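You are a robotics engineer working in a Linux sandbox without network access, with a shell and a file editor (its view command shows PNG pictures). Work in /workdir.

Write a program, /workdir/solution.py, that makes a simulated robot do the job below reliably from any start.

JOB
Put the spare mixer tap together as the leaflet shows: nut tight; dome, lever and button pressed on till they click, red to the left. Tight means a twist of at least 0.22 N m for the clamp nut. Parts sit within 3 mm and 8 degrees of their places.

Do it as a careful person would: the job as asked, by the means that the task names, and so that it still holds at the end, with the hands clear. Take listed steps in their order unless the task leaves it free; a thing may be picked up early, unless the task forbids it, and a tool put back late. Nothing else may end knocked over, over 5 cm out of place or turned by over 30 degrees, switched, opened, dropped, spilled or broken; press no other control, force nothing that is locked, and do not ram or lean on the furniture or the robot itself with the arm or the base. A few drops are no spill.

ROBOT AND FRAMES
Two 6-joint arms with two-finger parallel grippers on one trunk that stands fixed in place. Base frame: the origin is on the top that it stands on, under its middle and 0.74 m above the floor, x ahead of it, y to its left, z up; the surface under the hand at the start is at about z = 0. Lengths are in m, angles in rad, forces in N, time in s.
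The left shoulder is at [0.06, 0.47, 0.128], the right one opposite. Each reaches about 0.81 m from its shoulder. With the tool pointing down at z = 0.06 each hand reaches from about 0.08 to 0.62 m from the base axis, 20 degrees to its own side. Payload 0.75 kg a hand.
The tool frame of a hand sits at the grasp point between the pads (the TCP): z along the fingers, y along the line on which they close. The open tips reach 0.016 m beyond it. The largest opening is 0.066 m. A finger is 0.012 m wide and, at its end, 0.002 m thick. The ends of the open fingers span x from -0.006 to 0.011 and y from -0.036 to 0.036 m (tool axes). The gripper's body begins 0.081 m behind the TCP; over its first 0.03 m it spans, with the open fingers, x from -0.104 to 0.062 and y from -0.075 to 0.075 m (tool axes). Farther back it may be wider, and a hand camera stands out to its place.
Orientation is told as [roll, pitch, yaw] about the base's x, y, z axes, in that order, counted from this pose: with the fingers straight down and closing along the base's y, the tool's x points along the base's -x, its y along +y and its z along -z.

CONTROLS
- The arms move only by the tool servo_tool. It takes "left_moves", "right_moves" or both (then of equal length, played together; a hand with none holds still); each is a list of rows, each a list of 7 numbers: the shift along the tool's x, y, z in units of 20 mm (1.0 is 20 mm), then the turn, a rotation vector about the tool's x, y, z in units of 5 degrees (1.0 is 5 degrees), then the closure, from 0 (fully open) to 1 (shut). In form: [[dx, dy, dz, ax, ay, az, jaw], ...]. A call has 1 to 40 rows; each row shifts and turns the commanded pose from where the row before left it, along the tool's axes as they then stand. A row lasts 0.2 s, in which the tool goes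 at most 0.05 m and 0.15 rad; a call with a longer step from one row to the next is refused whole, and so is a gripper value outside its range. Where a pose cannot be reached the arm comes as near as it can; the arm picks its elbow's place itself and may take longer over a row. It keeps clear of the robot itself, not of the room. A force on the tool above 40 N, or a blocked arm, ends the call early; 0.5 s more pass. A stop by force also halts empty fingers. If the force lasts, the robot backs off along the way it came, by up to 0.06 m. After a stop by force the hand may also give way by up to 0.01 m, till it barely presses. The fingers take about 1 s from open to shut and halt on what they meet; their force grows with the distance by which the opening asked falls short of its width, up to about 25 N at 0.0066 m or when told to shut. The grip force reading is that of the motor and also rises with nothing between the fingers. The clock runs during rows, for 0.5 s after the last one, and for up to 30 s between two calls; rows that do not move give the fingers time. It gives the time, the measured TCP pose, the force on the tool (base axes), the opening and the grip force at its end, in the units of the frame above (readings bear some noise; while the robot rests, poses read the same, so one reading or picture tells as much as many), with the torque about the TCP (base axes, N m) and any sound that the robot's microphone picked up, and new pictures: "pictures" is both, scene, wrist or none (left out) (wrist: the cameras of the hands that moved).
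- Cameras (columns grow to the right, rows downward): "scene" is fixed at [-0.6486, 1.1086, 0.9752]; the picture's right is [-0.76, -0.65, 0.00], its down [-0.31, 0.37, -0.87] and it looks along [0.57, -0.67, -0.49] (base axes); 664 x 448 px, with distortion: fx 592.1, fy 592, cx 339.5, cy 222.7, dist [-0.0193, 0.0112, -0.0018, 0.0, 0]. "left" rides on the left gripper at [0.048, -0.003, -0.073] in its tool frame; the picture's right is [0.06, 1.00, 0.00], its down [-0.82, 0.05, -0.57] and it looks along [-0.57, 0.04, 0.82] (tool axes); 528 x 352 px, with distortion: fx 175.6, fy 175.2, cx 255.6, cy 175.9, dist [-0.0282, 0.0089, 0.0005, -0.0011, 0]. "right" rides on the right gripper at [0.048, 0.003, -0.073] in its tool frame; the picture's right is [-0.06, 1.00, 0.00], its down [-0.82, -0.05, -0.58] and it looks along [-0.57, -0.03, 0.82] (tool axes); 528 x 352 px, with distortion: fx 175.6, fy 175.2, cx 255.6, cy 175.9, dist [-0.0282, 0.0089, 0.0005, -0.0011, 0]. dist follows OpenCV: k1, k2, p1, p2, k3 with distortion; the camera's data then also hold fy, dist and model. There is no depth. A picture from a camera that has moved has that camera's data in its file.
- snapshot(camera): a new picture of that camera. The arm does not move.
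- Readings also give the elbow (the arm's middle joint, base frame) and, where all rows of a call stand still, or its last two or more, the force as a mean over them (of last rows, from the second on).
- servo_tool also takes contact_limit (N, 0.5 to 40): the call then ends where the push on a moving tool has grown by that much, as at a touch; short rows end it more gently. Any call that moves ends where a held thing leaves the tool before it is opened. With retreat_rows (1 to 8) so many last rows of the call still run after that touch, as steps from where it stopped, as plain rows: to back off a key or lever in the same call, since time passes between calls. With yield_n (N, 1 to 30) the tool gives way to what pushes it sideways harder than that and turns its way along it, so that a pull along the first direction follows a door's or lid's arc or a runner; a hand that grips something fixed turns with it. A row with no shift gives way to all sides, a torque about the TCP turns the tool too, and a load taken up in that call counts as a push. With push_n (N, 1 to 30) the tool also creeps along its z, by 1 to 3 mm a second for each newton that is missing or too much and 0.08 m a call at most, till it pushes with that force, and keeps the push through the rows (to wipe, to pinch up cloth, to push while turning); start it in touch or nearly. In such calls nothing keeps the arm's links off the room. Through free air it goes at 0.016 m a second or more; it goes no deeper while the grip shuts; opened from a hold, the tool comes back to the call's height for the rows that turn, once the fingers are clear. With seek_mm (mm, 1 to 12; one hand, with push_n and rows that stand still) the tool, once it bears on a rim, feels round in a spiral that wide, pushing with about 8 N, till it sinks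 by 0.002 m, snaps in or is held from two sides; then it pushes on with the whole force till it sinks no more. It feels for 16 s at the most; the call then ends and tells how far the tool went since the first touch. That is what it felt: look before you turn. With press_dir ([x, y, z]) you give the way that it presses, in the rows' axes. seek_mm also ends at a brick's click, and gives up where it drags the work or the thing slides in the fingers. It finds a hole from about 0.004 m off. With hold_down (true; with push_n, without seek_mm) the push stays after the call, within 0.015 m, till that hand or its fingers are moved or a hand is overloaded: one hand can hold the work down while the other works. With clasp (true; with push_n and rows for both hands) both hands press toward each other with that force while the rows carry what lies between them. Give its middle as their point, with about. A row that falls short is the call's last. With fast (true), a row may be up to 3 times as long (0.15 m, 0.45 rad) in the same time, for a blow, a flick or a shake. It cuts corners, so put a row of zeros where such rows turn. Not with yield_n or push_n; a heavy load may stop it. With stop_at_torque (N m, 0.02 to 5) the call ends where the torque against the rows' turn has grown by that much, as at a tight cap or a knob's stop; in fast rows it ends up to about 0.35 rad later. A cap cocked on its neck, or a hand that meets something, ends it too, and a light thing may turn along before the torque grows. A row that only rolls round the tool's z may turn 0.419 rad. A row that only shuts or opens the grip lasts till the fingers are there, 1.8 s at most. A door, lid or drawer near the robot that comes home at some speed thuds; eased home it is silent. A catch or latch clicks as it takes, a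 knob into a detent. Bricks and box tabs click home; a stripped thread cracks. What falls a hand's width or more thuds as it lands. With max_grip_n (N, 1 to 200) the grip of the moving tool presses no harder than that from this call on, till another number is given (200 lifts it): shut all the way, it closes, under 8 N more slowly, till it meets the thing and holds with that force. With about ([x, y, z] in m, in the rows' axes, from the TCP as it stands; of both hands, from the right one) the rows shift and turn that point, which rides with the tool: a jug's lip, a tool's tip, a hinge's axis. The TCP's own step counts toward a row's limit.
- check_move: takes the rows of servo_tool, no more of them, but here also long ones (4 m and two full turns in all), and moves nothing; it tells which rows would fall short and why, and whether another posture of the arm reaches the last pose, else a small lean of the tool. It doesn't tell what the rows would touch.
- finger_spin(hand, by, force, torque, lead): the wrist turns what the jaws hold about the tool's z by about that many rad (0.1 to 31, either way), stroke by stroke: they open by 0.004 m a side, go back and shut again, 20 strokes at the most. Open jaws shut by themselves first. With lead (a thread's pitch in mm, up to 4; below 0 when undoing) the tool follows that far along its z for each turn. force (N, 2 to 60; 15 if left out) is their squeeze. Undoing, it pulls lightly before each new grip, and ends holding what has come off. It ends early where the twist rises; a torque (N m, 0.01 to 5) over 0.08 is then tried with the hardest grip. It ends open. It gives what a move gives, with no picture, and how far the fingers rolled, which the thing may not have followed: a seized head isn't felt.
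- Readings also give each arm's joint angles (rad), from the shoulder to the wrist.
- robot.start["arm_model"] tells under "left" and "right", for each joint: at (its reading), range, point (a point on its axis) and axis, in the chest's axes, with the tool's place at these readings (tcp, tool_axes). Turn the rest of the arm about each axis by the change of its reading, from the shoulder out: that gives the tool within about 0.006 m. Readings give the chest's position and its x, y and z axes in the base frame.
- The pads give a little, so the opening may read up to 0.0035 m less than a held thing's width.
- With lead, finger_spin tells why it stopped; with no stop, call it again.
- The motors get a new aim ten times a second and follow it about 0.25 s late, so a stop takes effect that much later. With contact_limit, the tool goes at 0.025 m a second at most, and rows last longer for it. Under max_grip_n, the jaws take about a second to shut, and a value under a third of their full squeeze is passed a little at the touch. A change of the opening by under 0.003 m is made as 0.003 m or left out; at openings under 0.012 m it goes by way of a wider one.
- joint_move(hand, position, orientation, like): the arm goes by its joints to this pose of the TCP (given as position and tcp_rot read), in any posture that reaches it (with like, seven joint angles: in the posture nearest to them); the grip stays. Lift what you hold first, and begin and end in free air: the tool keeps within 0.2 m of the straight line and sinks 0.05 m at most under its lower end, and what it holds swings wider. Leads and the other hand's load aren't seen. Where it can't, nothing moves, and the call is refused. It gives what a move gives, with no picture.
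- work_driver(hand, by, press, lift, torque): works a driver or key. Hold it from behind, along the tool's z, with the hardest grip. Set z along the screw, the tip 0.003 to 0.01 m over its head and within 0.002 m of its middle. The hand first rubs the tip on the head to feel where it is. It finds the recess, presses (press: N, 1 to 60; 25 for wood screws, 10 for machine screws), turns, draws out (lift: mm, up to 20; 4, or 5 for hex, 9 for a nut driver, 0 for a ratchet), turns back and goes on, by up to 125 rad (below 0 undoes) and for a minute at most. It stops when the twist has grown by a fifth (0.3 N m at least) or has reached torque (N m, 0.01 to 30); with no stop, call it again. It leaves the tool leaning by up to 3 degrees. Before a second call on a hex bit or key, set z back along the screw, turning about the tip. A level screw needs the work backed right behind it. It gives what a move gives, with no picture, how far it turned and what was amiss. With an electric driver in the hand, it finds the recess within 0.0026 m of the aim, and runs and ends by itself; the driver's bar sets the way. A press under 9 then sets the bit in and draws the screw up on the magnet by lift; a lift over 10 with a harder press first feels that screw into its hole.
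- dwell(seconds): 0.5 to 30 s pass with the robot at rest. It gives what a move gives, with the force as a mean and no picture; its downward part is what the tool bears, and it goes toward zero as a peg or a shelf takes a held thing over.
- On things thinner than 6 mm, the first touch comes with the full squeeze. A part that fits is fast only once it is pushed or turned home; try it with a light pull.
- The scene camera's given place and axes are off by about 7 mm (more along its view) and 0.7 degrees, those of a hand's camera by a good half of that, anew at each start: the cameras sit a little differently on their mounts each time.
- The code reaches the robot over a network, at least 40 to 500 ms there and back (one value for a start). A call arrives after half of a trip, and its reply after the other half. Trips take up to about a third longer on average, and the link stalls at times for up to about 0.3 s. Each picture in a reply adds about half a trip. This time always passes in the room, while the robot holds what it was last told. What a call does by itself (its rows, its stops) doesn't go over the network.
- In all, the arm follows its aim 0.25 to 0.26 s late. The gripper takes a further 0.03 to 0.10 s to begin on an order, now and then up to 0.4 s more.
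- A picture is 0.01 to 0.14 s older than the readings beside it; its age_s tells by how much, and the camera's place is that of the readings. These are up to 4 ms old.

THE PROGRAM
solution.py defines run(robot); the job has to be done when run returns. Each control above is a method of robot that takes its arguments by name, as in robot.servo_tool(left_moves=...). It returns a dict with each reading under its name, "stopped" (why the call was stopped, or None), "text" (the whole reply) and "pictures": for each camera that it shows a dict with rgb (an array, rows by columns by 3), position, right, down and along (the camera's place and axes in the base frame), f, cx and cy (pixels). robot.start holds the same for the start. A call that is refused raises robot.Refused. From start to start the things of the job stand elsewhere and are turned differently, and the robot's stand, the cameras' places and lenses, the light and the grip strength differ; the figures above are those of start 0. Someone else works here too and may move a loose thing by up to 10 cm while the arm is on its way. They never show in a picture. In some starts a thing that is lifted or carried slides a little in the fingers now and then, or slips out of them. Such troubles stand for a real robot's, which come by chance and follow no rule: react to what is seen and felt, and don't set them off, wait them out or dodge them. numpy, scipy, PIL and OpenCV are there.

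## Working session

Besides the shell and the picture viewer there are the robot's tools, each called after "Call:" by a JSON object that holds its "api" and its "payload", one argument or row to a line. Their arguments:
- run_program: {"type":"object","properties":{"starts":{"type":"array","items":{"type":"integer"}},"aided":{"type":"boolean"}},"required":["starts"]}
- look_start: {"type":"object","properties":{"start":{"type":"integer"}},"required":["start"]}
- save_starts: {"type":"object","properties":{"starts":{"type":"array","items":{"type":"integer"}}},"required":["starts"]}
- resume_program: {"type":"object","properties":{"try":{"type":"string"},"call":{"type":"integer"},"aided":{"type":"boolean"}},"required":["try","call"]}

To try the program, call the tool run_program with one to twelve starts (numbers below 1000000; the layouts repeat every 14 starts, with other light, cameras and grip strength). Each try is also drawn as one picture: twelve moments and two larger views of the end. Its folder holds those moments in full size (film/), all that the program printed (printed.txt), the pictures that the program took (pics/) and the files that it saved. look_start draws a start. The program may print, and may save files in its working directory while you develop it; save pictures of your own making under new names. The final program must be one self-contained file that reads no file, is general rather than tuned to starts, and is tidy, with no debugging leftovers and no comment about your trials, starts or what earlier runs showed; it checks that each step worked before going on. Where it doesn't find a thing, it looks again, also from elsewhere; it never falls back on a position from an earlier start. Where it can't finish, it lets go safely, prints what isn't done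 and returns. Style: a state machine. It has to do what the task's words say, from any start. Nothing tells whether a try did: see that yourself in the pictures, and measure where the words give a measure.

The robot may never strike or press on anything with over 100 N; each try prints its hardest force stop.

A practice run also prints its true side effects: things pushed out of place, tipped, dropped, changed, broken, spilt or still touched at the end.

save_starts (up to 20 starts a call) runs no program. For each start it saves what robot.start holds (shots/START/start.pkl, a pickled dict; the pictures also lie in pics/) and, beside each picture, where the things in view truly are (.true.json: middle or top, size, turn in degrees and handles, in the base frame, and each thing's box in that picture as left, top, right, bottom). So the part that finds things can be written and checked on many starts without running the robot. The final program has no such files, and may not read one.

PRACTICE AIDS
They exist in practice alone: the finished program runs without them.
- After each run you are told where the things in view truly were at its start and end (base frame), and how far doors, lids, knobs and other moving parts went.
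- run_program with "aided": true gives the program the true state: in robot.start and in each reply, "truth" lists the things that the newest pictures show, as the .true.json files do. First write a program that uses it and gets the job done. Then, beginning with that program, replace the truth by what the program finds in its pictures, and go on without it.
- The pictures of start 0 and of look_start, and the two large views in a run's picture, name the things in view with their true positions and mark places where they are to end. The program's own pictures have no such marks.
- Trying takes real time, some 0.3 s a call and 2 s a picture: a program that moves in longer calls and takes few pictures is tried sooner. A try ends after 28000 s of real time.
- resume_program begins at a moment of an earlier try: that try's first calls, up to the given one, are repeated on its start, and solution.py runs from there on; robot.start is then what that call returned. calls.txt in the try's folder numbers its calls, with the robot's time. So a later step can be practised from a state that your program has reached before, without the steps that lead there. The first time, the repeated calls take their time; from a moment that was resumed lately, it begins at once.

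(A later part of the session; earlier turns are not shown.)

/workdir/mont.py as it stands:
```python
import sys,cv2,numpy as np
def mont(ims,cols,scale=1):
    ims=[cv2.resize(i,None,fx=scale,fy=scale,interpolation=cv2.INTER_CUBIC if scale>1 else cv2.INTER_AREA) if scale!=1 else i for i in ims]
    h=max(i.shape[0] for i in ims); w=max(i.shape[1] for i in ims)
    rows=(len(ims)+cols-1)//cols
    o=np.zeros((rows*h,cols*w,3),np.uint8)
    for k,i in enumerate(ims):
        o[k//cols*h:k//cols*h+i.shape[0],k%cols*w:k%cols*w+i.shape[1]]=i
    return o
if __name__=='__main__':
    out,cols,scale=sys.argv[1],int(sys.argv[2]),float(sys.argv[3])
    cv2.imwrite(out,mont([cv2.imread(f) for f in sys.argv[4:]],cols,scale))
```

```bash
cd /workdir; cat ef.py; cat ba1.py; cat em.py; cat fing.py
```

```text
import numpy as np,cv2,pickle
from kin import *
class Shot:
    def __init__(s,pic):
        s.rgb=pic['rgb']; s.pic=pic
        s.C=np.array(pic['position'],float); s.R=Rot.from_matrix(np.array([pic['right'],pic['down'],pic['along']]).T).as_matrix()
        s.f=np.array([pic['f'],pic['fy']]); s.c=np.array([pic['cx'],pic['cy']]); s.d=pic['dist']
        s.img=cv2.GaussianBlur(s.rgb.astype(np.float32),(0,0),0.7)
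        g=s.img+8; s.chroma=(np.log(g)-np.log(g).mean(2,keepdims=True))*150
        dark=(cv2.GaussianBlur(s.rgb,(0,0),1.5).max(2)<62).astype(np.uint8); dark[:135]=0
        dark[200:290,:45]=1; dark[200:290,-45:]=1
        n,lab=cv2.connectedComponents(cv2.morphologyEx(dark,cv2.MORPH_OPEN,np.ones((5,5),np.uint8)))
        s.mask=cv2.dilate(np.isin(lab,[l for l in (lab[-3,3],lab[-3,-3],lab[240,5],lab[240,-5]) if l]).astype(np.uint8),np.ones((9,9),np.uint8))>0
    def px(s,Pc,fs=1.0):
        z=np.maximum(Pc[:,2],1e-3); x=Pc[:,0]/z; y=Pc[:,1]/z; r2=np.minimum(x*x+y*y,6); k1,k2,p1,p2,k3=s.d
        g=1+k1*r2+k2*r2*r2
        return np.c_[x*g+2*p1*x*y+p2*(r2+2*x*x),y*g+p1*(r2+2*y*y)+2*p2*x*y]*s.f*fs+s.c
    def proj(s,P,C=None,R=None,fs=1.0):
        return s.px((np.atleast_2d(P)-(s.C if C is None else C))@(s.R if R is None else R),fs)
    def ok(s,uv):
        h,w=s.mask.shape; m=(uv[:,0]>4)&(uv[:,0]<w-5)&(uv[:,1]>4)&(uv[:,1]<h-5)
        i=np.clip(uv,0,[w-1,h-1]).astype(int)
        return m&~s.mask[i[:,1],i[:,0]]
    def edges(s,uv,n,reach,kind):
        t=np.arange(-reach-2,reach+2.01,0.5); tan=np.c_[-n[:,1],n[:,0]]
        img=s.chroma if kind=='c' else s.img
        pr=0
        for k in (-1,0,1):
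            X=(uv[:,None]+k*tan[:,None]+t[None,:,None]*n[:,None]).astype(np.float32)
            pr=pr+cv2.remap(img,X[...,0],X[...,1],cv2.INTER_CUBIC,borderMode=cv2.BORDER_REPLICATE)/3
        if kind=='r':
            l=pr.sum(2)/1.7; g=np.maximum(0,(l[:,:-8]+l[:,8:])/2-l[:,4:-4]); t=t[4:-4]
        else:
            g=np.linalg.norm(pr[:,2:]-pr[:,:-2],axis=2); t=t[1:-1]
        peak=(g[:,1:-1]>=g[:,2:])&(g[:,1:-1]>g[:,:-2])
        sc=np.sqrt(g[:,1:-1])*peak*np.exp(-0.5*(t[1:-1]/(0.7*reach))**2)
        i=sc.argmax(1)+1; a=np.arange(len(uv)); l,m,r=g[a,i-1],g[a,i],g[a,i+1]
        off=t[i]+0.5*np.clip(0.5*(l-r)/(l-2*m+r-1e-9),-1,1)
        return off,m*(sc.max(1)>0)
def circle(r,z,n=48):
    a=(np.arange(n)+.5)*2*np.pi/n
    return np.c_[r*np.cos(a),r*np.sin(a),np.full(n,z)],np.c_[-np.sin(a),np.cos(a),np.zeros(n)]
def line(a,b,n=12):
    a=np.array(a,float);b=np.array(b,float); t=(np.arange(n)+1)/(n+1)
    return a+t[:,None]*(b-a),np.tile((b-a)/np.linalg.norm(b-a),(n,1))
def flanks(r,z0,z1,eye,n=10):
    a=np.arctan2(eye[1],eye[0]); b=np.arccos(min(0.999,r/np.hypot(eye[0],eye[1])))
    L=[line([r*np.cos(a+k*b),r*np.sin(a+k*b),z0],[r*np.cos(a+k*b),r*np.sin(a+k*b),z1],n) for k in (-1,1)]
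    return np.vstack([l[0] for l in L]),np.vstack([l[1] for l in L])
def hidden(P,eye,tubes,e=3e-4):
    out=np.zeros(len(P),bool); D=eye-P
    for ri,ro,z0,z1 in tubes:
        dz=np.where(np.abs(D[:,2])<1e-9,1e-9,D[:,2]); a=(z0+e-P[:,2])/dz; b=(z1-e-P[:,2])/dz
        t0=np.maximum(np.minimum(a,b),0); t1=np.minimum(np.maximum(a,b),1)
        tm=np.clip(-(P[:,:2]*D[:,:2]).sum(1)/(D[:,:2]**2).sum(1),t0,t1)
        rho=lambda t:np.linalg.norm(P[:,:2]+t[:,None]*D[:,:2],axis=1)
        out|=(t1>t0)&(rho(tm)<ro-e)&(np.maximum(rho(t0),rho(t1))>ri+e)
    return out
import sys
from ef import *
from mont import mont
from scipy.optimize import least_squares
np.set_printoptions(precision=2,suppress=True,linewidth=200)
run=sys.argv[1]
L=pickle.load(open(run+'/log.pkl','rb'))
tr={}
for t in L[0][2]['truth']:
    if 'yaw' in t: tr.setdefault(t['name'],[]).append(t)
def pose(n,k=0): t=tr[n][k]; return [t['centre'][0],t['centre'][1],np.radians(t['yaw'])]
S=dict(br=.0205,bi=.018,bh=.028,o1=.057,o2=.084,sw=.004,sz=.088,bx=0,by=0,th=.012,tb=0.0,tt=0.0,si=.021,ri=.021,fs=1.0,so=.027,ro=.0255)
P0={'body':pose('tap body'),'green':pose('green tray'),'yellow':pose('yellow tray'),'seal':pose('base seal'),'r1':pose('bearing ring'),'r2':pose('bearing ring',1)}
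def model(name,S,eye):
    E=[]
    if name=='body':
        o=np.array([S['bx'],S['by'],0]); e=eye-o; tub=[(S['bi'],S['br'],0,.108)]
        for (P,T),k in ((circle(S['br'],.108),'e'),(circle(S['bi'],.108),'e'),(circle(S['br'],S['bh']),'e'),(circle(S['br'],S['o1']),'r'),(circle(S['br'],S['o2']),'r'),(flanks(S['br'],S['bh'],.108,e,16),'e')):
            E.append((P+o,T,k,~hidden(P,e,tub)&~((P[:,2]>.1)&(P[:,1]<0)&(np.abs(P[:,0])<.006))))
        for sx in (-1,1):
            y=-np.sqrt(S['br']**2-S['sw']**2); P,T=line([sx*S['sw'],y,S['sz']],[sx*S['sw'],y,.108],6); E.append((P+o,T,'e',~hidden(P,e,tub)))
        P,T=line([-S['sw'],y,S['sz']],[S['sw'],y,S['sz']],3); E.append((P+o,T,'e',~hidden(P,e,tub)))
        c=[(-.09,-.07),(.09,-.07),(.09,.07),(-.09,.07)]
        for i in range(4):
            P,T=line([*c[i],S['bh']],[*c[(i+1)%4],S['bh']],24); E.append((P,T,'e',~hidden(P-o,e,tub,-.003)))
    elif name in('green','yellow'):
        c=np.array([(-.1,-.14),(.1,-.14),(.1,.14),(-.1,.14)])
        for i in range(4):
            a,b=c[i],c[(i+1)%4]; d=(b-a)/np.linalg.norm(b-a); n=np.array([d[1],-d[0]])
            near=(eye[:2]-a)@n>0; z=0 if near else S['th']; ins=S['tb'] if near else S['tt']
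            P,T=line([*(a+d*.015-n*ins),z],[*(b-d*.015-n*ins),z],24); E.append((P,T,'c',np.ones(24,bool)))
    else:
        ri,ro,z1=(S['si'],S['so'],.016) if name=='seal' else (S['ri'],S['ro'],.017); tub=[(ri,ro,.012,z1)]
        P,T=circle(ro,z1,32); far=(P[:,:2]*(eye-P)[:,:2]).sum(1)<0; E.append((P,T,'e',far))
        P,T=circle(ro,.012,32); E.append((P,T,'e',~far))
        P,T=circle(ri,z1,32); far=(P[:,:2]*(eye-P)[:,:2]).sum(1)<0; E.append((P,T,'e',~far))
    return E
def world(name,S,po,C):
    R=rv2R([0,0,po[2]]); o=np.array([po[0],po[1],0]); return [(P@R.T+o,T@R.T,k,v) for P,T,k,v in model(name,S,R.T@(C-o))]
shots=[]
for i,(n,k,r,note) in enumerate(L):
    for c,p in (r.get('pictures') or {}).items():
        if c!='scene': s=Shot(p); s.i=i; s.side=c; s.x=np.zeros(6); s.r=r; shots.append(s)
def cam(s,x): return s.C+x[:3],rv2R(x[3:])@s.R
def pts(s,x,S,PO):
    C,R=cam(s,x); E=[e for n in PO for e in world(n,S,PO[n],C)]
    return np.vstack([e[0] for e in E]),np.vstack([e[1] for e in E]),np.concatenate([[e[2]]*len(e[0]) for e in E]),np.concatenate([e[3] for e in E]),C,R
def match(s,S,PO,reach):
    P,T,K,V,C,R=pts(s,s.x,S,PO); uv=s.proj(P,C,R,S['fs']); t=s.proj(P+T*1e-4,C,R,S['fs'])-uv; t/=np.linalg.norm(t,axis=1)[:,None]+1e-12; n=np.c_[t[:,1],-t[:,0]]
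    V=V&s.ok(uv)&((P-C)@R[:,2]>.03)
    if s.side=='left' or True: V&=~(hidden(P-[*PO['body'][:2],0],C-[*PO['body'][:2],0],[(0,.024,0,.11)])&(np.linalg.norm(P[:,:2]-PO['body'][:2],axis=1)>.03))
    off=np.zeros(len(P)); g=np.zeros(len(P))
    for k in 'ecr':
        m=V&(K==k)
        if m.any(): off[m],g[m]=s.edges(uv[m],n[m],reach,k)
    V&=g>4; s.V=V; s.tgt=(uv+off[:,None]*n)[V]; s.n=n[V]; s.w=np.minimum(g[V]/15,1)
def res(s,x,S,PO):
    P,T,K,V,C,R=pts(s,x,S,PO); return ((s.proj(P[s.V],C,R,S['fs'])-s.tgt)*s.n).sum(1)
def jac(s,S,PO):
    r=res(s,s.x,S,PO); return r,np.array([(res(s,s.x+1e-6*e,S,PO)-r)/1e-6 for e in np.eye(6)]).T
PW=np.diag(1/np.array([.01]*3+[.06]*3)**2)
def init(s):
    # start from the true boxes
    tt=[t for t in s.r['truth'] if 'size' in t]
    P,T,K,V,C,R=pts(s,s.x,S,P0)
def fitcam(s,reaches):
    for reach in reaches:
        match(s,S,P0,reach)
        for it in range(2):
            r,J=jac(s,S,P0); w=s.w/(1+(r/(reach/5))**2)
            s.x=s.x-np.linalg.solve(J.T@(J*w[:,None])+PW,J.T@(w*r)+PW@s.x)
    r=res(s,s.x,S,P0); return (s.w/(1+(r/.5)**2)).sum()
last={}
for s in shots:
    best=None
    for x0 in [last.get(s.side,np.zeros(6)),np.zeros(6)]+[np.r_[0,0,0,a,b,0] for a,b in ((.05,0),(-.05,0),(0,.05),(0,-.05))]:
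        s.x=x0.copy(); sc=fitcam(s,(10,8,6,4,3,2))
        if best is None or sc>best[0]: best=(sc,s.x.copy())
    s.x=best[1]; last[s.side]=s.x
keys=list(S); pk=[(n,i) for n in P0 for i in range(3)]; Pp={n:list(v) for n,v in P0.items()}; S0=dict(S)
for reach in (4,3,2.5,2,2,1.5):
    n=len(keys)+len(pk); H=np.zeros((n,n)); b=np.zeros(n); keep=[]
    for s in shots:
        match(s,S,P0,reach); r,J=jac(s,S,P0); w=s.w/(1+(r/(reach/5))**2); G=[]
        for k in keys: G.append((res(s,s.x,{**S,k:S[k]+1e-6},P0)-r)/1e-6)
        for nm,i in pk:
            p=list(P0[nm]); p[i]+=1e-6; G.append((res(s,s.x,S,{**P0,nm:p})-r)/1e-6)
        G=np.array(G).T; A=np.linalg.inv(J.T@(J*w[:,None])+PW); B=J.T@(G*w[:,None]); g=J.T@(w*r)+PW@s.x
        H+=G.T@(G*w[:,None])-B.T@A@B; b+=G.T@(w*r)-B.T@A@g; keep.append((A,B,g))
    pw=np.r_[[1/.01**2]*len(keys),[1/(.0001 if i<2 else .002)**2 for _,i in pk]]; dv=np.r_[[S[k]-S0[k] for k in keys],[P0[nm][i]-Pp[nm][i] for nm,i in pk]]
    d=-np.linalg.solve(H+np.diag(pw),b+pw*dv)
    for k,v in zip(keys,d): S[k]+=v
    for (nm,i),v in zip(pk,d[len(keys):]): P0[nm][i]+=v
    for s,(A,B,g) in zip(shots,keep): s.x=s.x-A@(g+B@d)
print({k:round(v*1e3,2) for k,v in S.items()}); print({n:((np.array(P0[n])-Pp[n])*1e3).round(1).tolist() for n in P0})
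ims=[];out=[]
for s in shots:
    match(s,S,P0,2); r,J=jac(s,S,P0); w=s.w/(1+(r/.5)**2); cov=np.linalg.inv(J.T@(J*w[:,None])+PW)
    print(s.i,s.side[0],'mm',s.x[:3]*1e3,'deg',np.degrees(s.x[3:]),'n',int(w.sum()),'med',np.median(np.abs(r)).round(2))
    P,T,K,V,C,R=pts(s,s.x,S,P0); out.append((s.i,s.side,C,R,s.C,s.R,cov,s.r[s.side+'_joint angles'],s.r[s.side+'_position'],s.r[s.side+'_tcp_rot']))
    im=cv2.resize(s.rgb[...,::-1],None,fx=2,fy=2,interpolation=cv2.INTER_CUBIC)
    for u in s.proj(P[s.V],C,R,S['fs']): cv2.circle(im,(int(u[0]*2+1),int(u[1]*2+1)),1,(255,0,255),-1)
    ims.append(im)
pickle.dump((out,S,P0),open(run+'/ba.pkl','wb'))
cv2.imwrite('v/a.png',mont([ims[i] for i in (3,19,23,40)],2))
import sys,pickle
from kin import *
from scipy.optimize import least_squares
np.set_printoptions(precision=2,suppress=True,linewidth=200)
run=sys.argv[1]
out,S,P0=pickle.load(open(run+'/ba.pkl','rb')); st=pickle.load(open(run+'/log.pkl','rb'))[0][2]
for side in ('left','right'):
    K=Kin(st,side); D=[]
    for i,sd,C,R,C0,R0_,cov,q,p,rot in out:
        if sd!=side: continue
        if side=='right' and i in (181,185,188,191,194,200): continue
        if side=='left' and i in (86,89,98): continue
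        q=np.array(q)[IDX]; tp,tR,J=K.fk(q); P,A=K.P,K.A
        Jc=np.vstack([np.cross(A,C0-P).T,A.T])
        # lever arms for gravity
        pts=[(P[1]+P[2])/2,(P[2]+P[4])/2,P[4]+(tp-P[4])*.45]; ms=[.8,.9,.9]; first=[1,2,5]
        tau=np.array([sum(m*9.8*np.cross(x-P[j],[0,0,-1])@A[j] for m,x,f in zip(ms,pts,first) if j<=f) for j in range(6)])
        M=np.zeros((6,6)); M[:3,:3]=tR; M[3:,3:]=tR
        B=np.zeros((6,6)); B[:3,:3]=np.eye(3); B[3:,3:]=np.eye(3); B[:3,3:]=np.cross(np.eye(3),C0-P[0]).T
        y=np.r_[C-C0,R2rv(R@R0_.T)]; W=np.linalg.cholesky(np.linalg.inv(cov*.3+np.diag([.0003**2]*3+[.001**2]*3))).T
        D.append((i,y,W,Jc,M,Jc*tau,B,Jc*q,tau))
    for name,f,sig in (('off+mount',lambda d:np.c_[d[3],d[4]],[.04]*6+[.004]*3+[.007]*3),('+sag',lambda d:np.c_[d[3],d[4],d[5]],[.04]*6+[.004]*3+[.007]*3+[.02]*6),('+sag+gain',lambda d:np.c_[d[3],d[4],d[5],d[7]],[.04]*6+[.004]*3+[.007]*3+[.02]*6+[.02]*6),('+sag+base',lambda d:np.c_[d[3],d[4],d[5],d[6]],[.04]*6+[.004]*3+[.007]*3+[.02]*6+[.005]*3+[.01]*3)):
        A=np.vstack([d[2]@f(d) for d in D]+[np.diag(1/np.array(sig))]); b=np.r_[np.concatenate([d[2]@d[1] for d in D]),np.zeros(len(sig))]
        x=np.linalg.lstsq(A,b,rcond=None)[0]; print(side,name,'chi2',((A@x-b)**2).sum().round(),6*len(D),x*1e3)
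        if name=='+sag':
            for d in D[:1]+D[14:]: e=d[1]-f(d)@x; print('   ',d[0],e[:3]*1e3,np.degrees(e[3:]),d[8])
from ef import *
from scipy.optimize import least_squares
np.set_printoptions(precision=2,suppress=True,linewidth=200)
data=[]
def add(r,side,key):
    s=Shot(r['pictures'][side]); p=np.array(r[side+'_position']); R=rpy2R(r[side+'_tcp_rot'])
    s.C=R.T@(s.C-p); s.R=R.T@s.R; s.w=r[side+'_grip_width']; s.key=key; data.append(s)
for k in range(34):
    r=pickle.load(open(f'shots/{k}/start.pkl','rb'))
    for side in ('left','right'): add(r,side,(k,side))
L=pickle.load(open('runs/005_start1/log.pkl','rb'))
for n,k,r,_ in L[1:13]:
    for side in r.get('pictures') or {}: add(r,side,(1,side))
print(data[0].C*1e3,data[0].R,data[1].C*1e3,data[1].R,data[2].C*1e3)
for side in ('left','right'):
    ss=[s for s in data[:68] if s.key[1]==side]; C=np.mean([s.C for s in ss],0); R=Rot.from_matrix([s.R for s in ss]).mean().as_matrix(); print('NOM',C*1e3,R.T*1e3)
    for s in data:
        if s.key[1]==side: s.C=C; s.R=R
keys=sorted({s.key for s in data}); X={k:np.zeros(6) for k in keys}
s=data[-10]
def back(s,uv,z=None,y=None):
    d=s.R@np.r_[(np.array(uv)-s.c)/s.f,1]; t=(z-s.C[2])/d[2] if z is not None else (y-s.C[1])/d[1]; return s.C+t*d
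V=np.array([back(s,(400,174),z=-.02),back(s,(314,151),z=.016),back(s,(310,166),z=.016),back(s,(345,278),z=-.04)]); V[:,1]-=s.w/2; V[3]=back(s,(345,278),y=s.w/2); V[3,1]=0; print(V*1e3)
V=np.array([15.03,17.84,-20.,7.95,0.42,17.19,-1.75,-0.12,15.78,-22.76,5.73,-41.92]).reshape(4,3)/1e3
def pts(s,V,x):
    P=[];T=[]
    for sg in (-1,1):
        W=(V+[0,s.w/2,0])*[1,sg,1]
        for i,n,a,b in ((0,10,.25,.92),(1,3,.3,.7),(2,14,.05,.9)):
            t=np.linspace(a,b,n)[:,None]; P.append(W[i]+t*(W[i+1]-W[i])); T.append(np.tile(W[i+1]-W[i],(n,1)))
    P=np.vstack(P);T=np.vstack(T); C=s.C+x[:3]; R=rv2R(x[3:])@s.R
    uv=s.proj(P,C,R); t=s.proj(P+T*1e-3,C,R)-uv; t/=np.linalg.norm(t,axis=1)[:,None]
    return uv,np.c_[t[:,1],-t[:,0]]*np.repeat([-1,1],27)[:,None]
def match(s,reach):
    uv,n=pts(s,V,X[s.key]); t=np.arange(-reach-3,reach+3.01,.5); Xy=(uv[:,None]+t[None,:,None]*n[:,None]).astype(np.float32)
    l=np.log(np.minimum(cv2.remap(s.img.max(2),Xy[...,0],Xy[...,1],cv2.INTER_LINEAR),110)+10); g=-(l[:,4:]-l[:,:-4]); o=t[2:-2][g.argmax(1)]
    uv=uv+o[:,None]*n; off,m=s.edges(uv,n,1.5,'e'); s.t=uv+off[:,None]*n; s.n=n; s.g=(g.max(1)>.2)*1.
res=lambda s,V,x:((pts(s,V,x)[0]-s.t)*s.n).sum(1)*s.g
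sig=np.array([.0025]*3+[.004]*3)
g=np.arange(-.009,.0091,.0015)
for s in data[:68]:
    l=np.log(np.minimum(s.img.max(2),110)+10); best=(-1e9,0)
    uv0,n=pts(s,V,np.zeros(6)); J=np.array([(pts(s,V,np.r_[e*1e-3,0,0,0])[0]-uv0)/1e-3 for e in np.eye(3)])
    G=np.array(np.meshgrid(g,g,g)).reshape(3,-1).T; uv=uv0+np.tensordot(G,J,1)
    f=lambda U:cv2.remap(l,U[...,0].astype(np.float32),U[...,1].astype(np.float32),cv2.INTER_LINEAR)
    sc=np.clip(f(uv-2.5*n)-f(uv+2.5*n),0,.7).mean(1); X[s.key][:3]=G[sc.argmax()]
for reach in (4,3,2,2,2):
    for s in data: match(s,reach)
    for k in keys:
        ss=[s for s in data if s.key==k]
        X[k]=least_squares(lambda x:np.r_[np.concatenate([res(s,V,x) for s in ss])/.4,x/sig],X[k],loss='cauchy',f_scale=reach/2,x_scale=1e-3).x
    if reach>10: continue
    H=np.eye(12)/.01**2; b=np.zeros(12); keep={}
    for k in keys:
        ss=[s for s in data if s.key==k]; f=lambda V,x:np.concatenate([res(s,V,x) for s in ss])/.4
        r=f(V,X[k]); w=1/(1+(r/(reach/2))**2); J=np.array([(f(V,X[k]+1e-6*e)-r)/1e-6 for e in np.eye(6)]).T; G=np.array([(f(V+1e-6*e.reshape(4,3),X[k])-r)/1e-6 for e in np.eye(12)]).T
        A=np.linalg.inv(J.T@(J*w[:,None])+np.diag(sig**-2)); B=J.T@(G*w[:,None]); g=J.T@(w*r)+X[k]/sig**2
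        H+=G.T@(G*w[:,None])-B.T@A@B; b+=G.T@(w*r)-B.T@A@g; keep[k]=A,B,g
    for i in (2,11): H[i,i]+=1e12
    d=-np.linalg.solve(H,b); V=V+d.reshape(4,3)
    for k in keys: A,B,g=keep[k]; X[k]=X[k]-A@(g+B@d)
    print(reach,(V*1e3).ravel(),np.median(np.abs(np.concatenate([res(s,V,X[s.key]) for s in data]))))
for side in ('left','right'):
    A=np.array([X[k] for k in keys if k[1]==side])*1e3; print(A.mean(0),A.std(0),np.abs(A).max(0))
print(X[0,'left']*1e3,X[0,'right']*1e3)
print([round(np.median(np.abs(res(s,V,X[s.key]))),2) for s in data])

print([(k,(X[k][:3]*1e3).round()) for k in keys if np.abs(X[k][:3]).max()>.009])
```

View /workdir/start0/pics/000_scene.png

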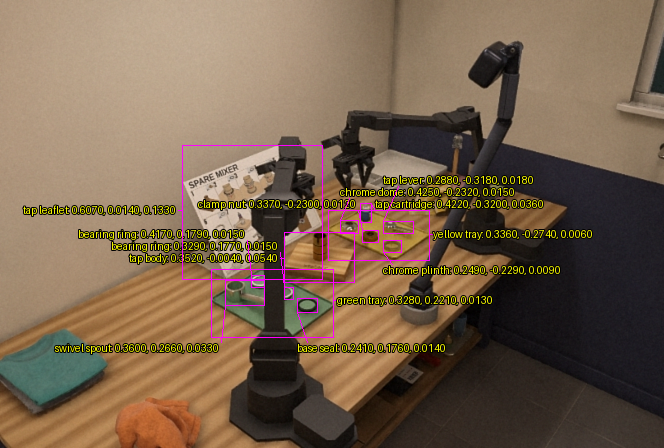

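```bash
cd /workdir; ls runs/004_start0 runs/004_start0/pics | head -150; cat mont.py crop.py e2.py; python3 -c "
import pickle
r=pickle.load(open('shots/0/start.pkl','rb'))
print(r.keys())
print(r['text'][:3000])
"; cat shots/0/pics/*scene*.true.json | head -c 5000
```

```text
runs/004_start0:
ba.pkl
calls.txt
film
film.png
log.pkl
pics
printed.txt
solution.py

runs/004_start0/pics:
000_left.json
000_left.png
000_right.json
000_right.png
000_scene.json
000_scene.png
003_left.json
003_left.png
008_left.json
008_left.png
013_left.json
013_left.png
018_left.json
018_left.png
022_left.json
022_left.png
027_left.json
027_left.png
032_left.json
032_left.png
037_left.json
037_left.png
041_left.json
041_left.png
046_left.json
046_left.png
051_left.json
051_left.png
056_left.json
056_left.png
060_left.json
060_left.png
065_left.json
065_left.png
070_left.json
070_left.png
076_left.json
076_left.png
080_left.json
080_left.png
083_left.json
083_left.png
087_left.json
087_left.png
091_left.json
091_left.png
095_left.json
095_left.png
100_left.json
100_left.png
103_left.json
103_left.png
107_left.json
107_left.png
111_left.json
111_left.png
114_left.json
114_left.png
118_left.json
118_left.png
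122_left.json
122_left.png
126_right.json
126_right.png
131_right.json
131_right.png
136_right.json
136_right.png
140_right.json
140_right.png
145_right.json
145_right.png
149_right.json
149_right.png
154_right.json
154_right.png
158_right.json
158_right.png
162_right.json
162_right.png
167_right.json
167_right.png
171_right.json
171_right.png
176_right.json
176_right.png
180_right.json
180_right.png
185_right.json
185_right.png
189_right.json
189_right.png
194_right.json
194_right.png
198_right.json
198_right.png
201_right.json
201_right.png
205_right.json
205_right.png
208_right.json
208_right.png
212_right.json
212_right.png
216_right.json
216_right.png
219_right.json
219_right.png
223_right.json
223_right.png
226_right.json
226_right.png
230_right.json
230_right.png
233_right.json
233_right.png
236_right.json
236_right.png
240_right.json
240_right.png
import sys,cv2,numpy as np
def mont(ims,cols,scale=1):
    ims=[cv2.resize(i,None,fx=scale,fy=scale,interpolation=cv2.INTER_CUBIC if scale>1 else cv2.INTER_AREA) if scale!=1 else i for i in ims]
    h=max(i.shape[0] for i in ims); w=max(i.shape[1] for i in ims)
    rows=(len(ims)+cols-1)//cols
    o=np.zeros((rows*h,cols*w,3),np.uint8)
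    for k,i in enumerate(ims):
        o[k//cols*h:k//cols*h+i.shape[0],k%cols*w:k%cols*w+i.shape[1]]=i
    return o
if __name__=='__main__':
    out,cols,scale=sys.argv[1],int(sys.argv[2]),float(sys.argv[3])
    cv2.imwrite(out,mont([cv2.imread(f) for f in sys.argv[4:]],cols,scale))
import sys,cv2,numpy as np
from mont import mont
# usage: out cols scale file:x0,y0,w,h ...
out,cols,scale=sys.argv[1],int(sys.argv[2]),float(sys.argv[3]); ims=[]
for a in sys.argv[4:]:
    f,b=a.split(':'); x,y,w,h=map(int,b.split(',')); ims.append(cv2.imread(f)[y:y+h,x:x+w])
cv2.imwrite(out,mont(ims,cols,scale))
def run2(robot):
    L=Arm(robot,'left'); Rr=Arm(robot,'right')
    rng=np.random.default_rng(0)
    B=np.array([t for t in robot.start['truth'] if t['name']=='tap body'][0]['centre'])*[1,1,0]
    Rr.go([0.25,-0.35,0.22],[0,0,0])
    for A in (L,Rr):
        c=B+[0,0,0.165]; a0=np.array([A.radial(c),0.38,0])
        A.go(c+[0,0,0.02],a0)
        p=c.copy(); a=np.zeros(3)
        for i in range(60):
            sc=rng.choice([0.001,0.003,0.008])
            p=c+np.clip(p-c+rng.normal(size=3)*sc,-0.015,0.015)
            a=np.clip(a+rng.normal(size=3)*sc*3*(i%2),-0.05,0.05)
            A.go(p,a+a0,hold=int(rng.choice([0,0,2])),pics='wrist' if i%4==0 else None)
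        for tilt,dy in ((0.38,-0.8),(0.38,0.8),(0.7,0.0),(0.7,-0.9),(0.7,0.9),(0.9,0)):
            yaw=a0[0]+dy; u=np.array([np.cos(yaw),np.sin(yaw),0])
            A.go(B+[0,0,0.17]-u*0.03*(tilt>0.5),[yaw,tilt])
            A.go(B+[0,0,0.145 if tilt<0.5 else 0.125]-u*0.04*(tilt>0.5),hold=1,pics='wrist')
            A.go(B+[0,0,0.17]-u*0.03*(tilt>0.5))
        if A is L:
            L.go([0.3,0.2,0.18],[0,0,0])
            for p,a in (([0.26,0.176,0.05],[0]),([0.345,0.177,0.05],[0]),([0.44,0.266,0.1],[0]),([0.425,0.26,0.09],[-1.57,0.3]),([0.36,0.28,0.09],[-1.57,0.6]),([0.215,0.373,0.04],[0]),([0.35,0.24,0.2],[0])):
                L.go([p[0],p[1],0.14],a); L.go(p,pics='wrist',hold=1); L.go([p[0],p[1],0.14])
            L.go([0.25,0.35,0.22],[0,0,0])
    Rr.go([0.3,-0.2,0.18],[0,0,0])
    for p,a in (([0.265,-0.229,0.05],[0]),([0.35,-0.23,0.055],[0]),([0.44,-0.232,0.06],[0]),([0.435,-0.32,0.1],[0]),([0.422,-0.33,0.1],[1.57,0.6]),([0.335,-0.318,0.065],[0]),([0.3,-0.33,0.065],[1.57,0.6]),([0.35,-0.27,0.2],[0])):
        Rr.go([p[0],p[1],0.14],a); Rr.go(p,pics='wrist',hold=1); Rr.go([p[0],p[1],0.14])
dict_keys(['stopped', 'text', 'time_s', 'left_position', 'left_tcp_rot', 'left_force', 'left_ft_torque', 'left_grip_width', 'left_gripper_force', 'left_joint angles', 'left_elbow', 'right_position', 'right_tcp_rot', 'right_force', 'right_ft_torque', 'right_grip_width', 'right_gripper_force', 'right_joint angles', 'right_elbow', 'chest position', 'chest axes', 'pictures', 'arm_model'])
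time_s: 0.0
left_position: [0.3345, 0.1168, 0.227]
left_tcp_rot: [0.009, 0.004, 0.0]
left_force: [0.3, -0.6, 0.2]
left_ft_torque: [0.02, 0.02, -0.01]
left_grip_width: 0.0659
left_gripper_force: 0.0
left_joint angles: [0.911, 0.321, 0.0, 1.14, -0.002, 1.691, 0.909]
left_elbow: [0.1529, 0.35, 0.3939]
right_position: [0.3292, -0.1315, 0.2274]
right_tcp_rot: [-0.01, 0.007, 0.0]
right_force: [-0.3, 0.3, -0.6]
right_ft_torque: [-0.04, 0.02, 0.02]
right_grip_width: 0.0659
right_gripper_force: 0.0
right_joint angles: [0.899, 0.264, 0.0, 1.223, 0.0, 1.667, 0.897]
right_elbow: [0.145, -0.364, 0.402]
chest position: [-0.0001, -0.0001, 0.1281]
chest axes: [[1.0, 0.0, 0.0], [0.0, 1.0, 0.0], [0.0, 0.0, 1.0]]
{"time_s": 0.0, "things": [{"name": "tap body", "centre": [0.352, -0.004, 0.054], "size": [0.18, 0.14, 0.108], "yaw": -153.0, "tilt": 0, "foot_top_z": [0.0, 0.108], "box": [284, 232, 354, 282]}, {"name": "base seal", "centre": [0.241, 0.176, 0.014], "size": [0.054, 0.054, 0.004], "yaw": -89.0, "tilt": 0, "foot_top_z": [0.012, 0.016], "box": [297, 298, 317, 312]}, {"name": "chrome plinth", "centre": [0.249, -0.229, 0.009], "size": [0.054, 0.054, 0.01], "yaw": -91.0, "tilt": 0, "foot_top_z": [0.004, 0.014], "box": [383, 240, 401, 252]}, {"name": "bearing ring", "centre": [0.329, 0.177, 0.015], "size": [0.051, 0.051, 0.005], "yaw": -89.0, "tilt": 0, "foot_top_z": [0.012, 0.017], "box": [284, 287, 293, 299]}, {"name": "swivel spout", "centre": [0.36, 0.266, 0.033], "size": [0.053, 0.178, 0.058], "yaw": -89.0, "tilt": 0, "foot_top_z": [0.004, 0.062], "box": [225, 280, 264, 305]}, {"name": "bearing ring", "centre": [0.417, 0.179, 0.015], "size": [0.051, 0.051, 0.005], "yaw": -89.0, "tilt": 0, "foot_top_z": [0.012, 0.017], "box": [251, 275, 264, 287]}, {"name": "tap cartridge", "centre":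 [0.422, -0.32, 0.036], "size": [0.035, 0.038, 0.064], "yaw": -91.0, "tilt": 0, "foot_top_z": [0.004, 0.068], "box": [360, 203, 371, 222]}, {"name": "clamp nut", "centre": [0.337, -0.23, 0.012], "size": [0.053, 0.053, 0.016], "yaw": -91.0, "tilt": 0, "foot_top_z": [0.004, 0.02], "box": [362, 230, 378, 242]}, {"name": "chrome dome", "centre": [0.425, -0.232, 0.015], "size": [0.056, 0.056, 0.022], "yaw": -91.0, "tilt": 0, "foot_top_z": [0.004, 0.026], "box": [340, 220, 358, 233]}, {"name": "tap lever", "centre": [0.288, -0.318, 0.018], "size": [0.044, 0.109, 0.028], "yaw": -91.0, "tilt": 0, "foot_top_z": [0.004, 0.032], "box": [383, 221, 413, 233]}, {"name": "index button", "centre": [0.2, 0.373, 0.006], "size": [0.024, 0.024, 0.011], "yaw": -87.0, "tilt": 0, "foot_top_z": [0.0, 0.011]}, {"name": "green tray", "centre": [0.328, 0.221, 0.013], "size": [0.2, 0.28, 0.026], "yaw": -89.0, "tilt": 0, "foot_top_z": [0.0, 0.026], "box": [211, 269, 333, 337]}, {"name": "yellow tray", "centre": [0.336, -0.274, 0.006], "size": [0.2, 0.28, 0.012], "yaw": -91.0, "tilt": 0, "foot_top_z": [0.0, 0.012], "box": [328, 210, 429, 260]}, {"name": "tap leaflet", "centre": [0.607, 0.014, 0.133], "size": [0.42, 0.193, 0.265], "yaw": -90.0, "tilt": 0, "foot_top_z": [0.0, 0.265], "box": [182, 145, 322, 279]}]}
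```

```bash
cd /workdir; P=runs/004_start0/pics; python3 mont.py v/a.png 3 1 $P/076_left.png $P/083_left.png $P/100_left.png $P/103_left.png $P/107_left.png $P/111_left.png $P/114_left.png $P/118_left.png $P/122_left.png; python3 mont.py v/b.png 3 1 $P/216_right.png $P/219_right.png $P/223_right.png $P/226_right.png $P/230_right.png $P/233_right.png $P/236_right.png $P/240_right.png $P/212_right.png; ls $P | tail -8
```

```text
230_right.json
230_right.png
233_right.json
233_right.png
236_right.json
236_right.png
240_right.json
240_right.png
```

View /workdir/v/a.png

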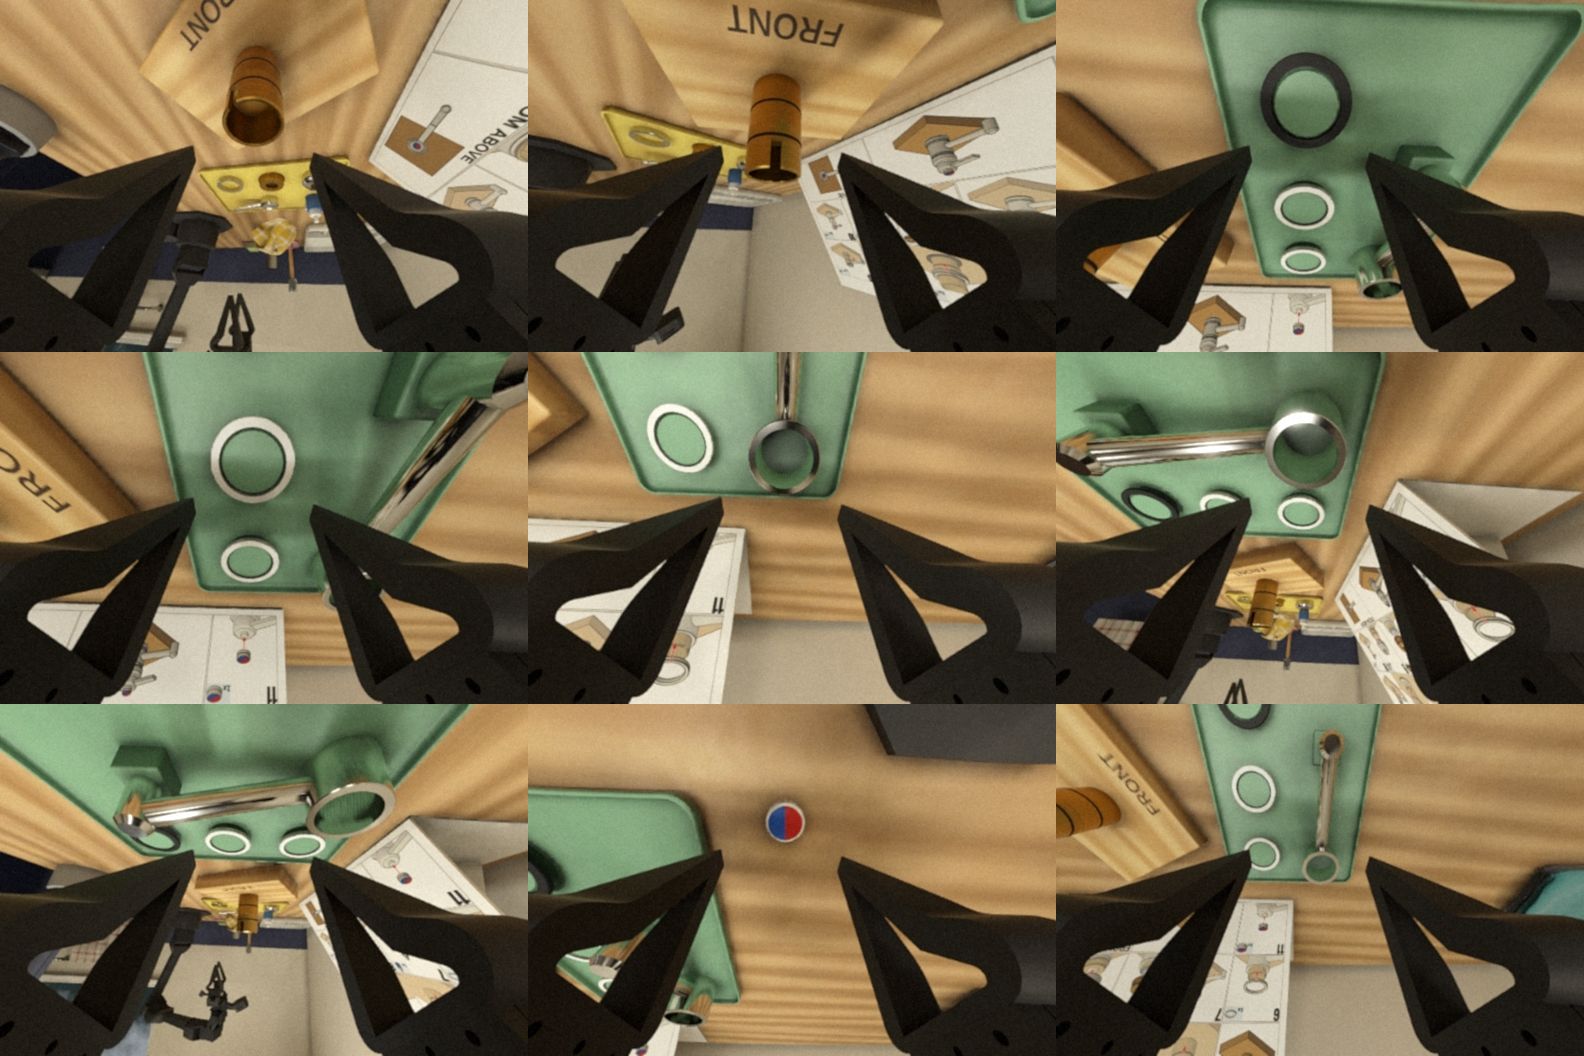

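View /workdir/v/b.png

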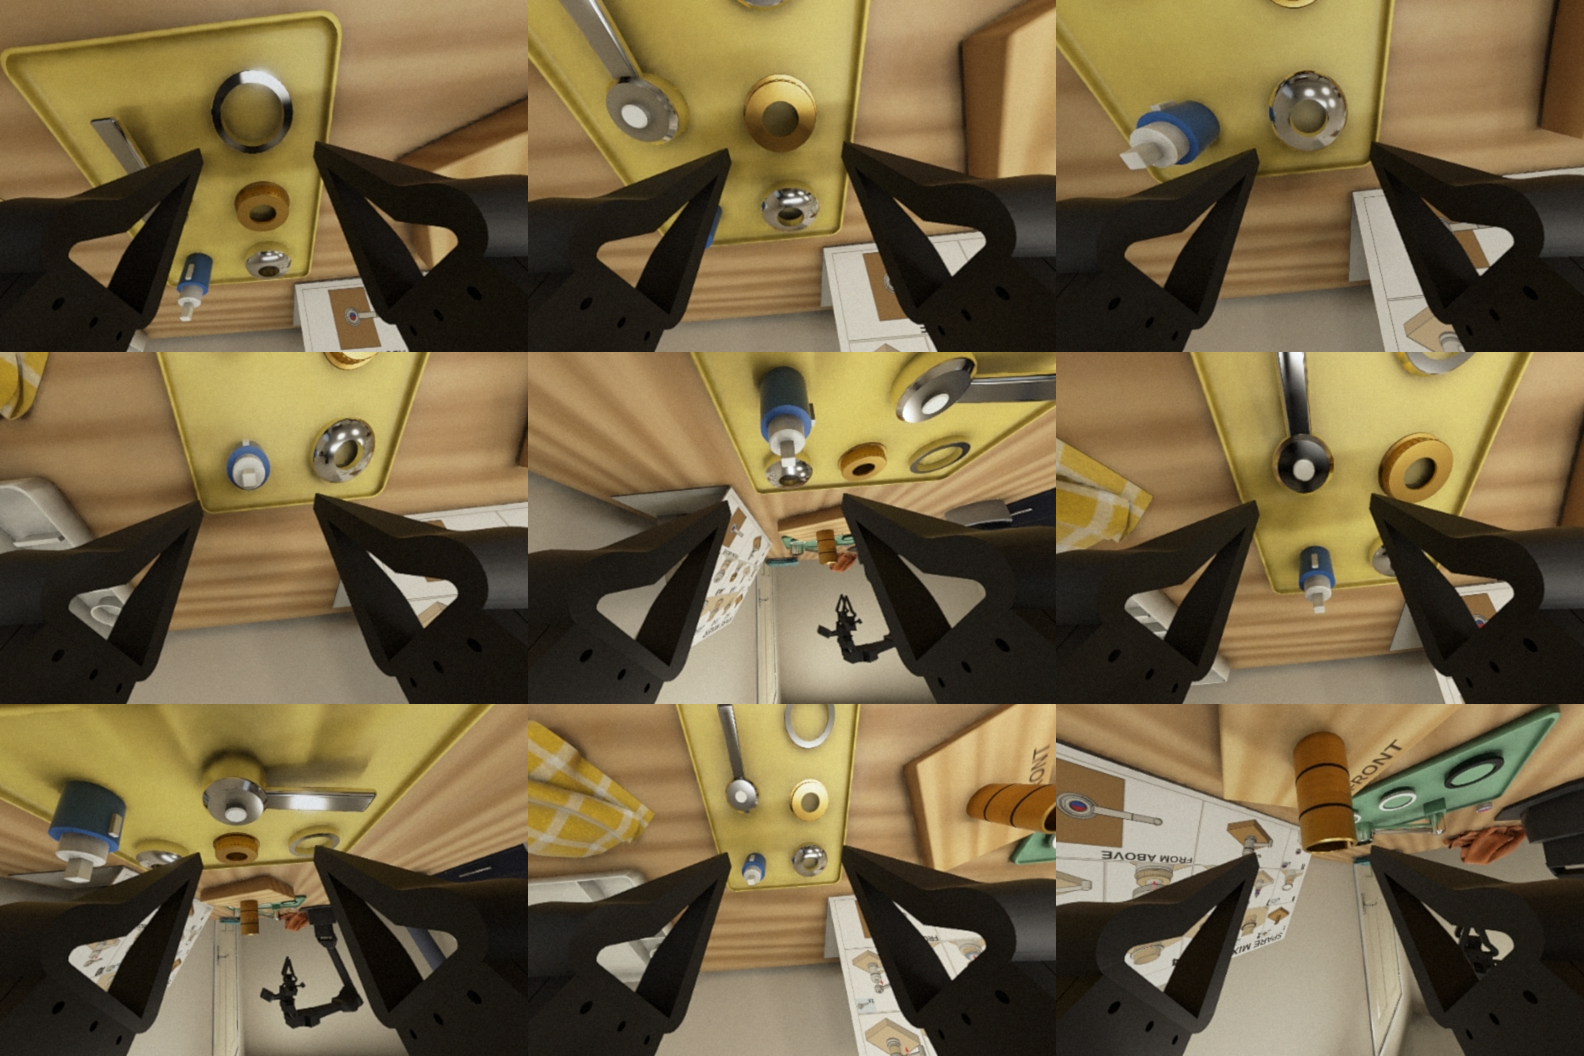

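```bash
cd /workdir; P=runs/004_start0/pics; python3 crop.py v/a.png 3 3.6 $P/216_right.png:185,45,140,130 $P/219_right.png:185,45,140,130 $P/223_right.png:185,45,140,130 $P/219_right.png:45,40,140,130 $P/223_right.png:45,65,140,130 $P/236_right.png:175,35,140,130 $P/230_right.png:185,5,140,130 $P/236_right.png:20,65,140,130 $P/118_left.png:190,50,140,130; python3 crop.py v/b.png 2 2.4 $P/111_left.png:0,20,330,150 $P/114_left.png:90,10,330,150 $P/107_left.png:100,0,330,150 $P/103_left.png:198,0,330,150 $P/076_left.png:100,20,330,150 $P/083_left.png:100,50,330,150
```

```text
(no output)
```

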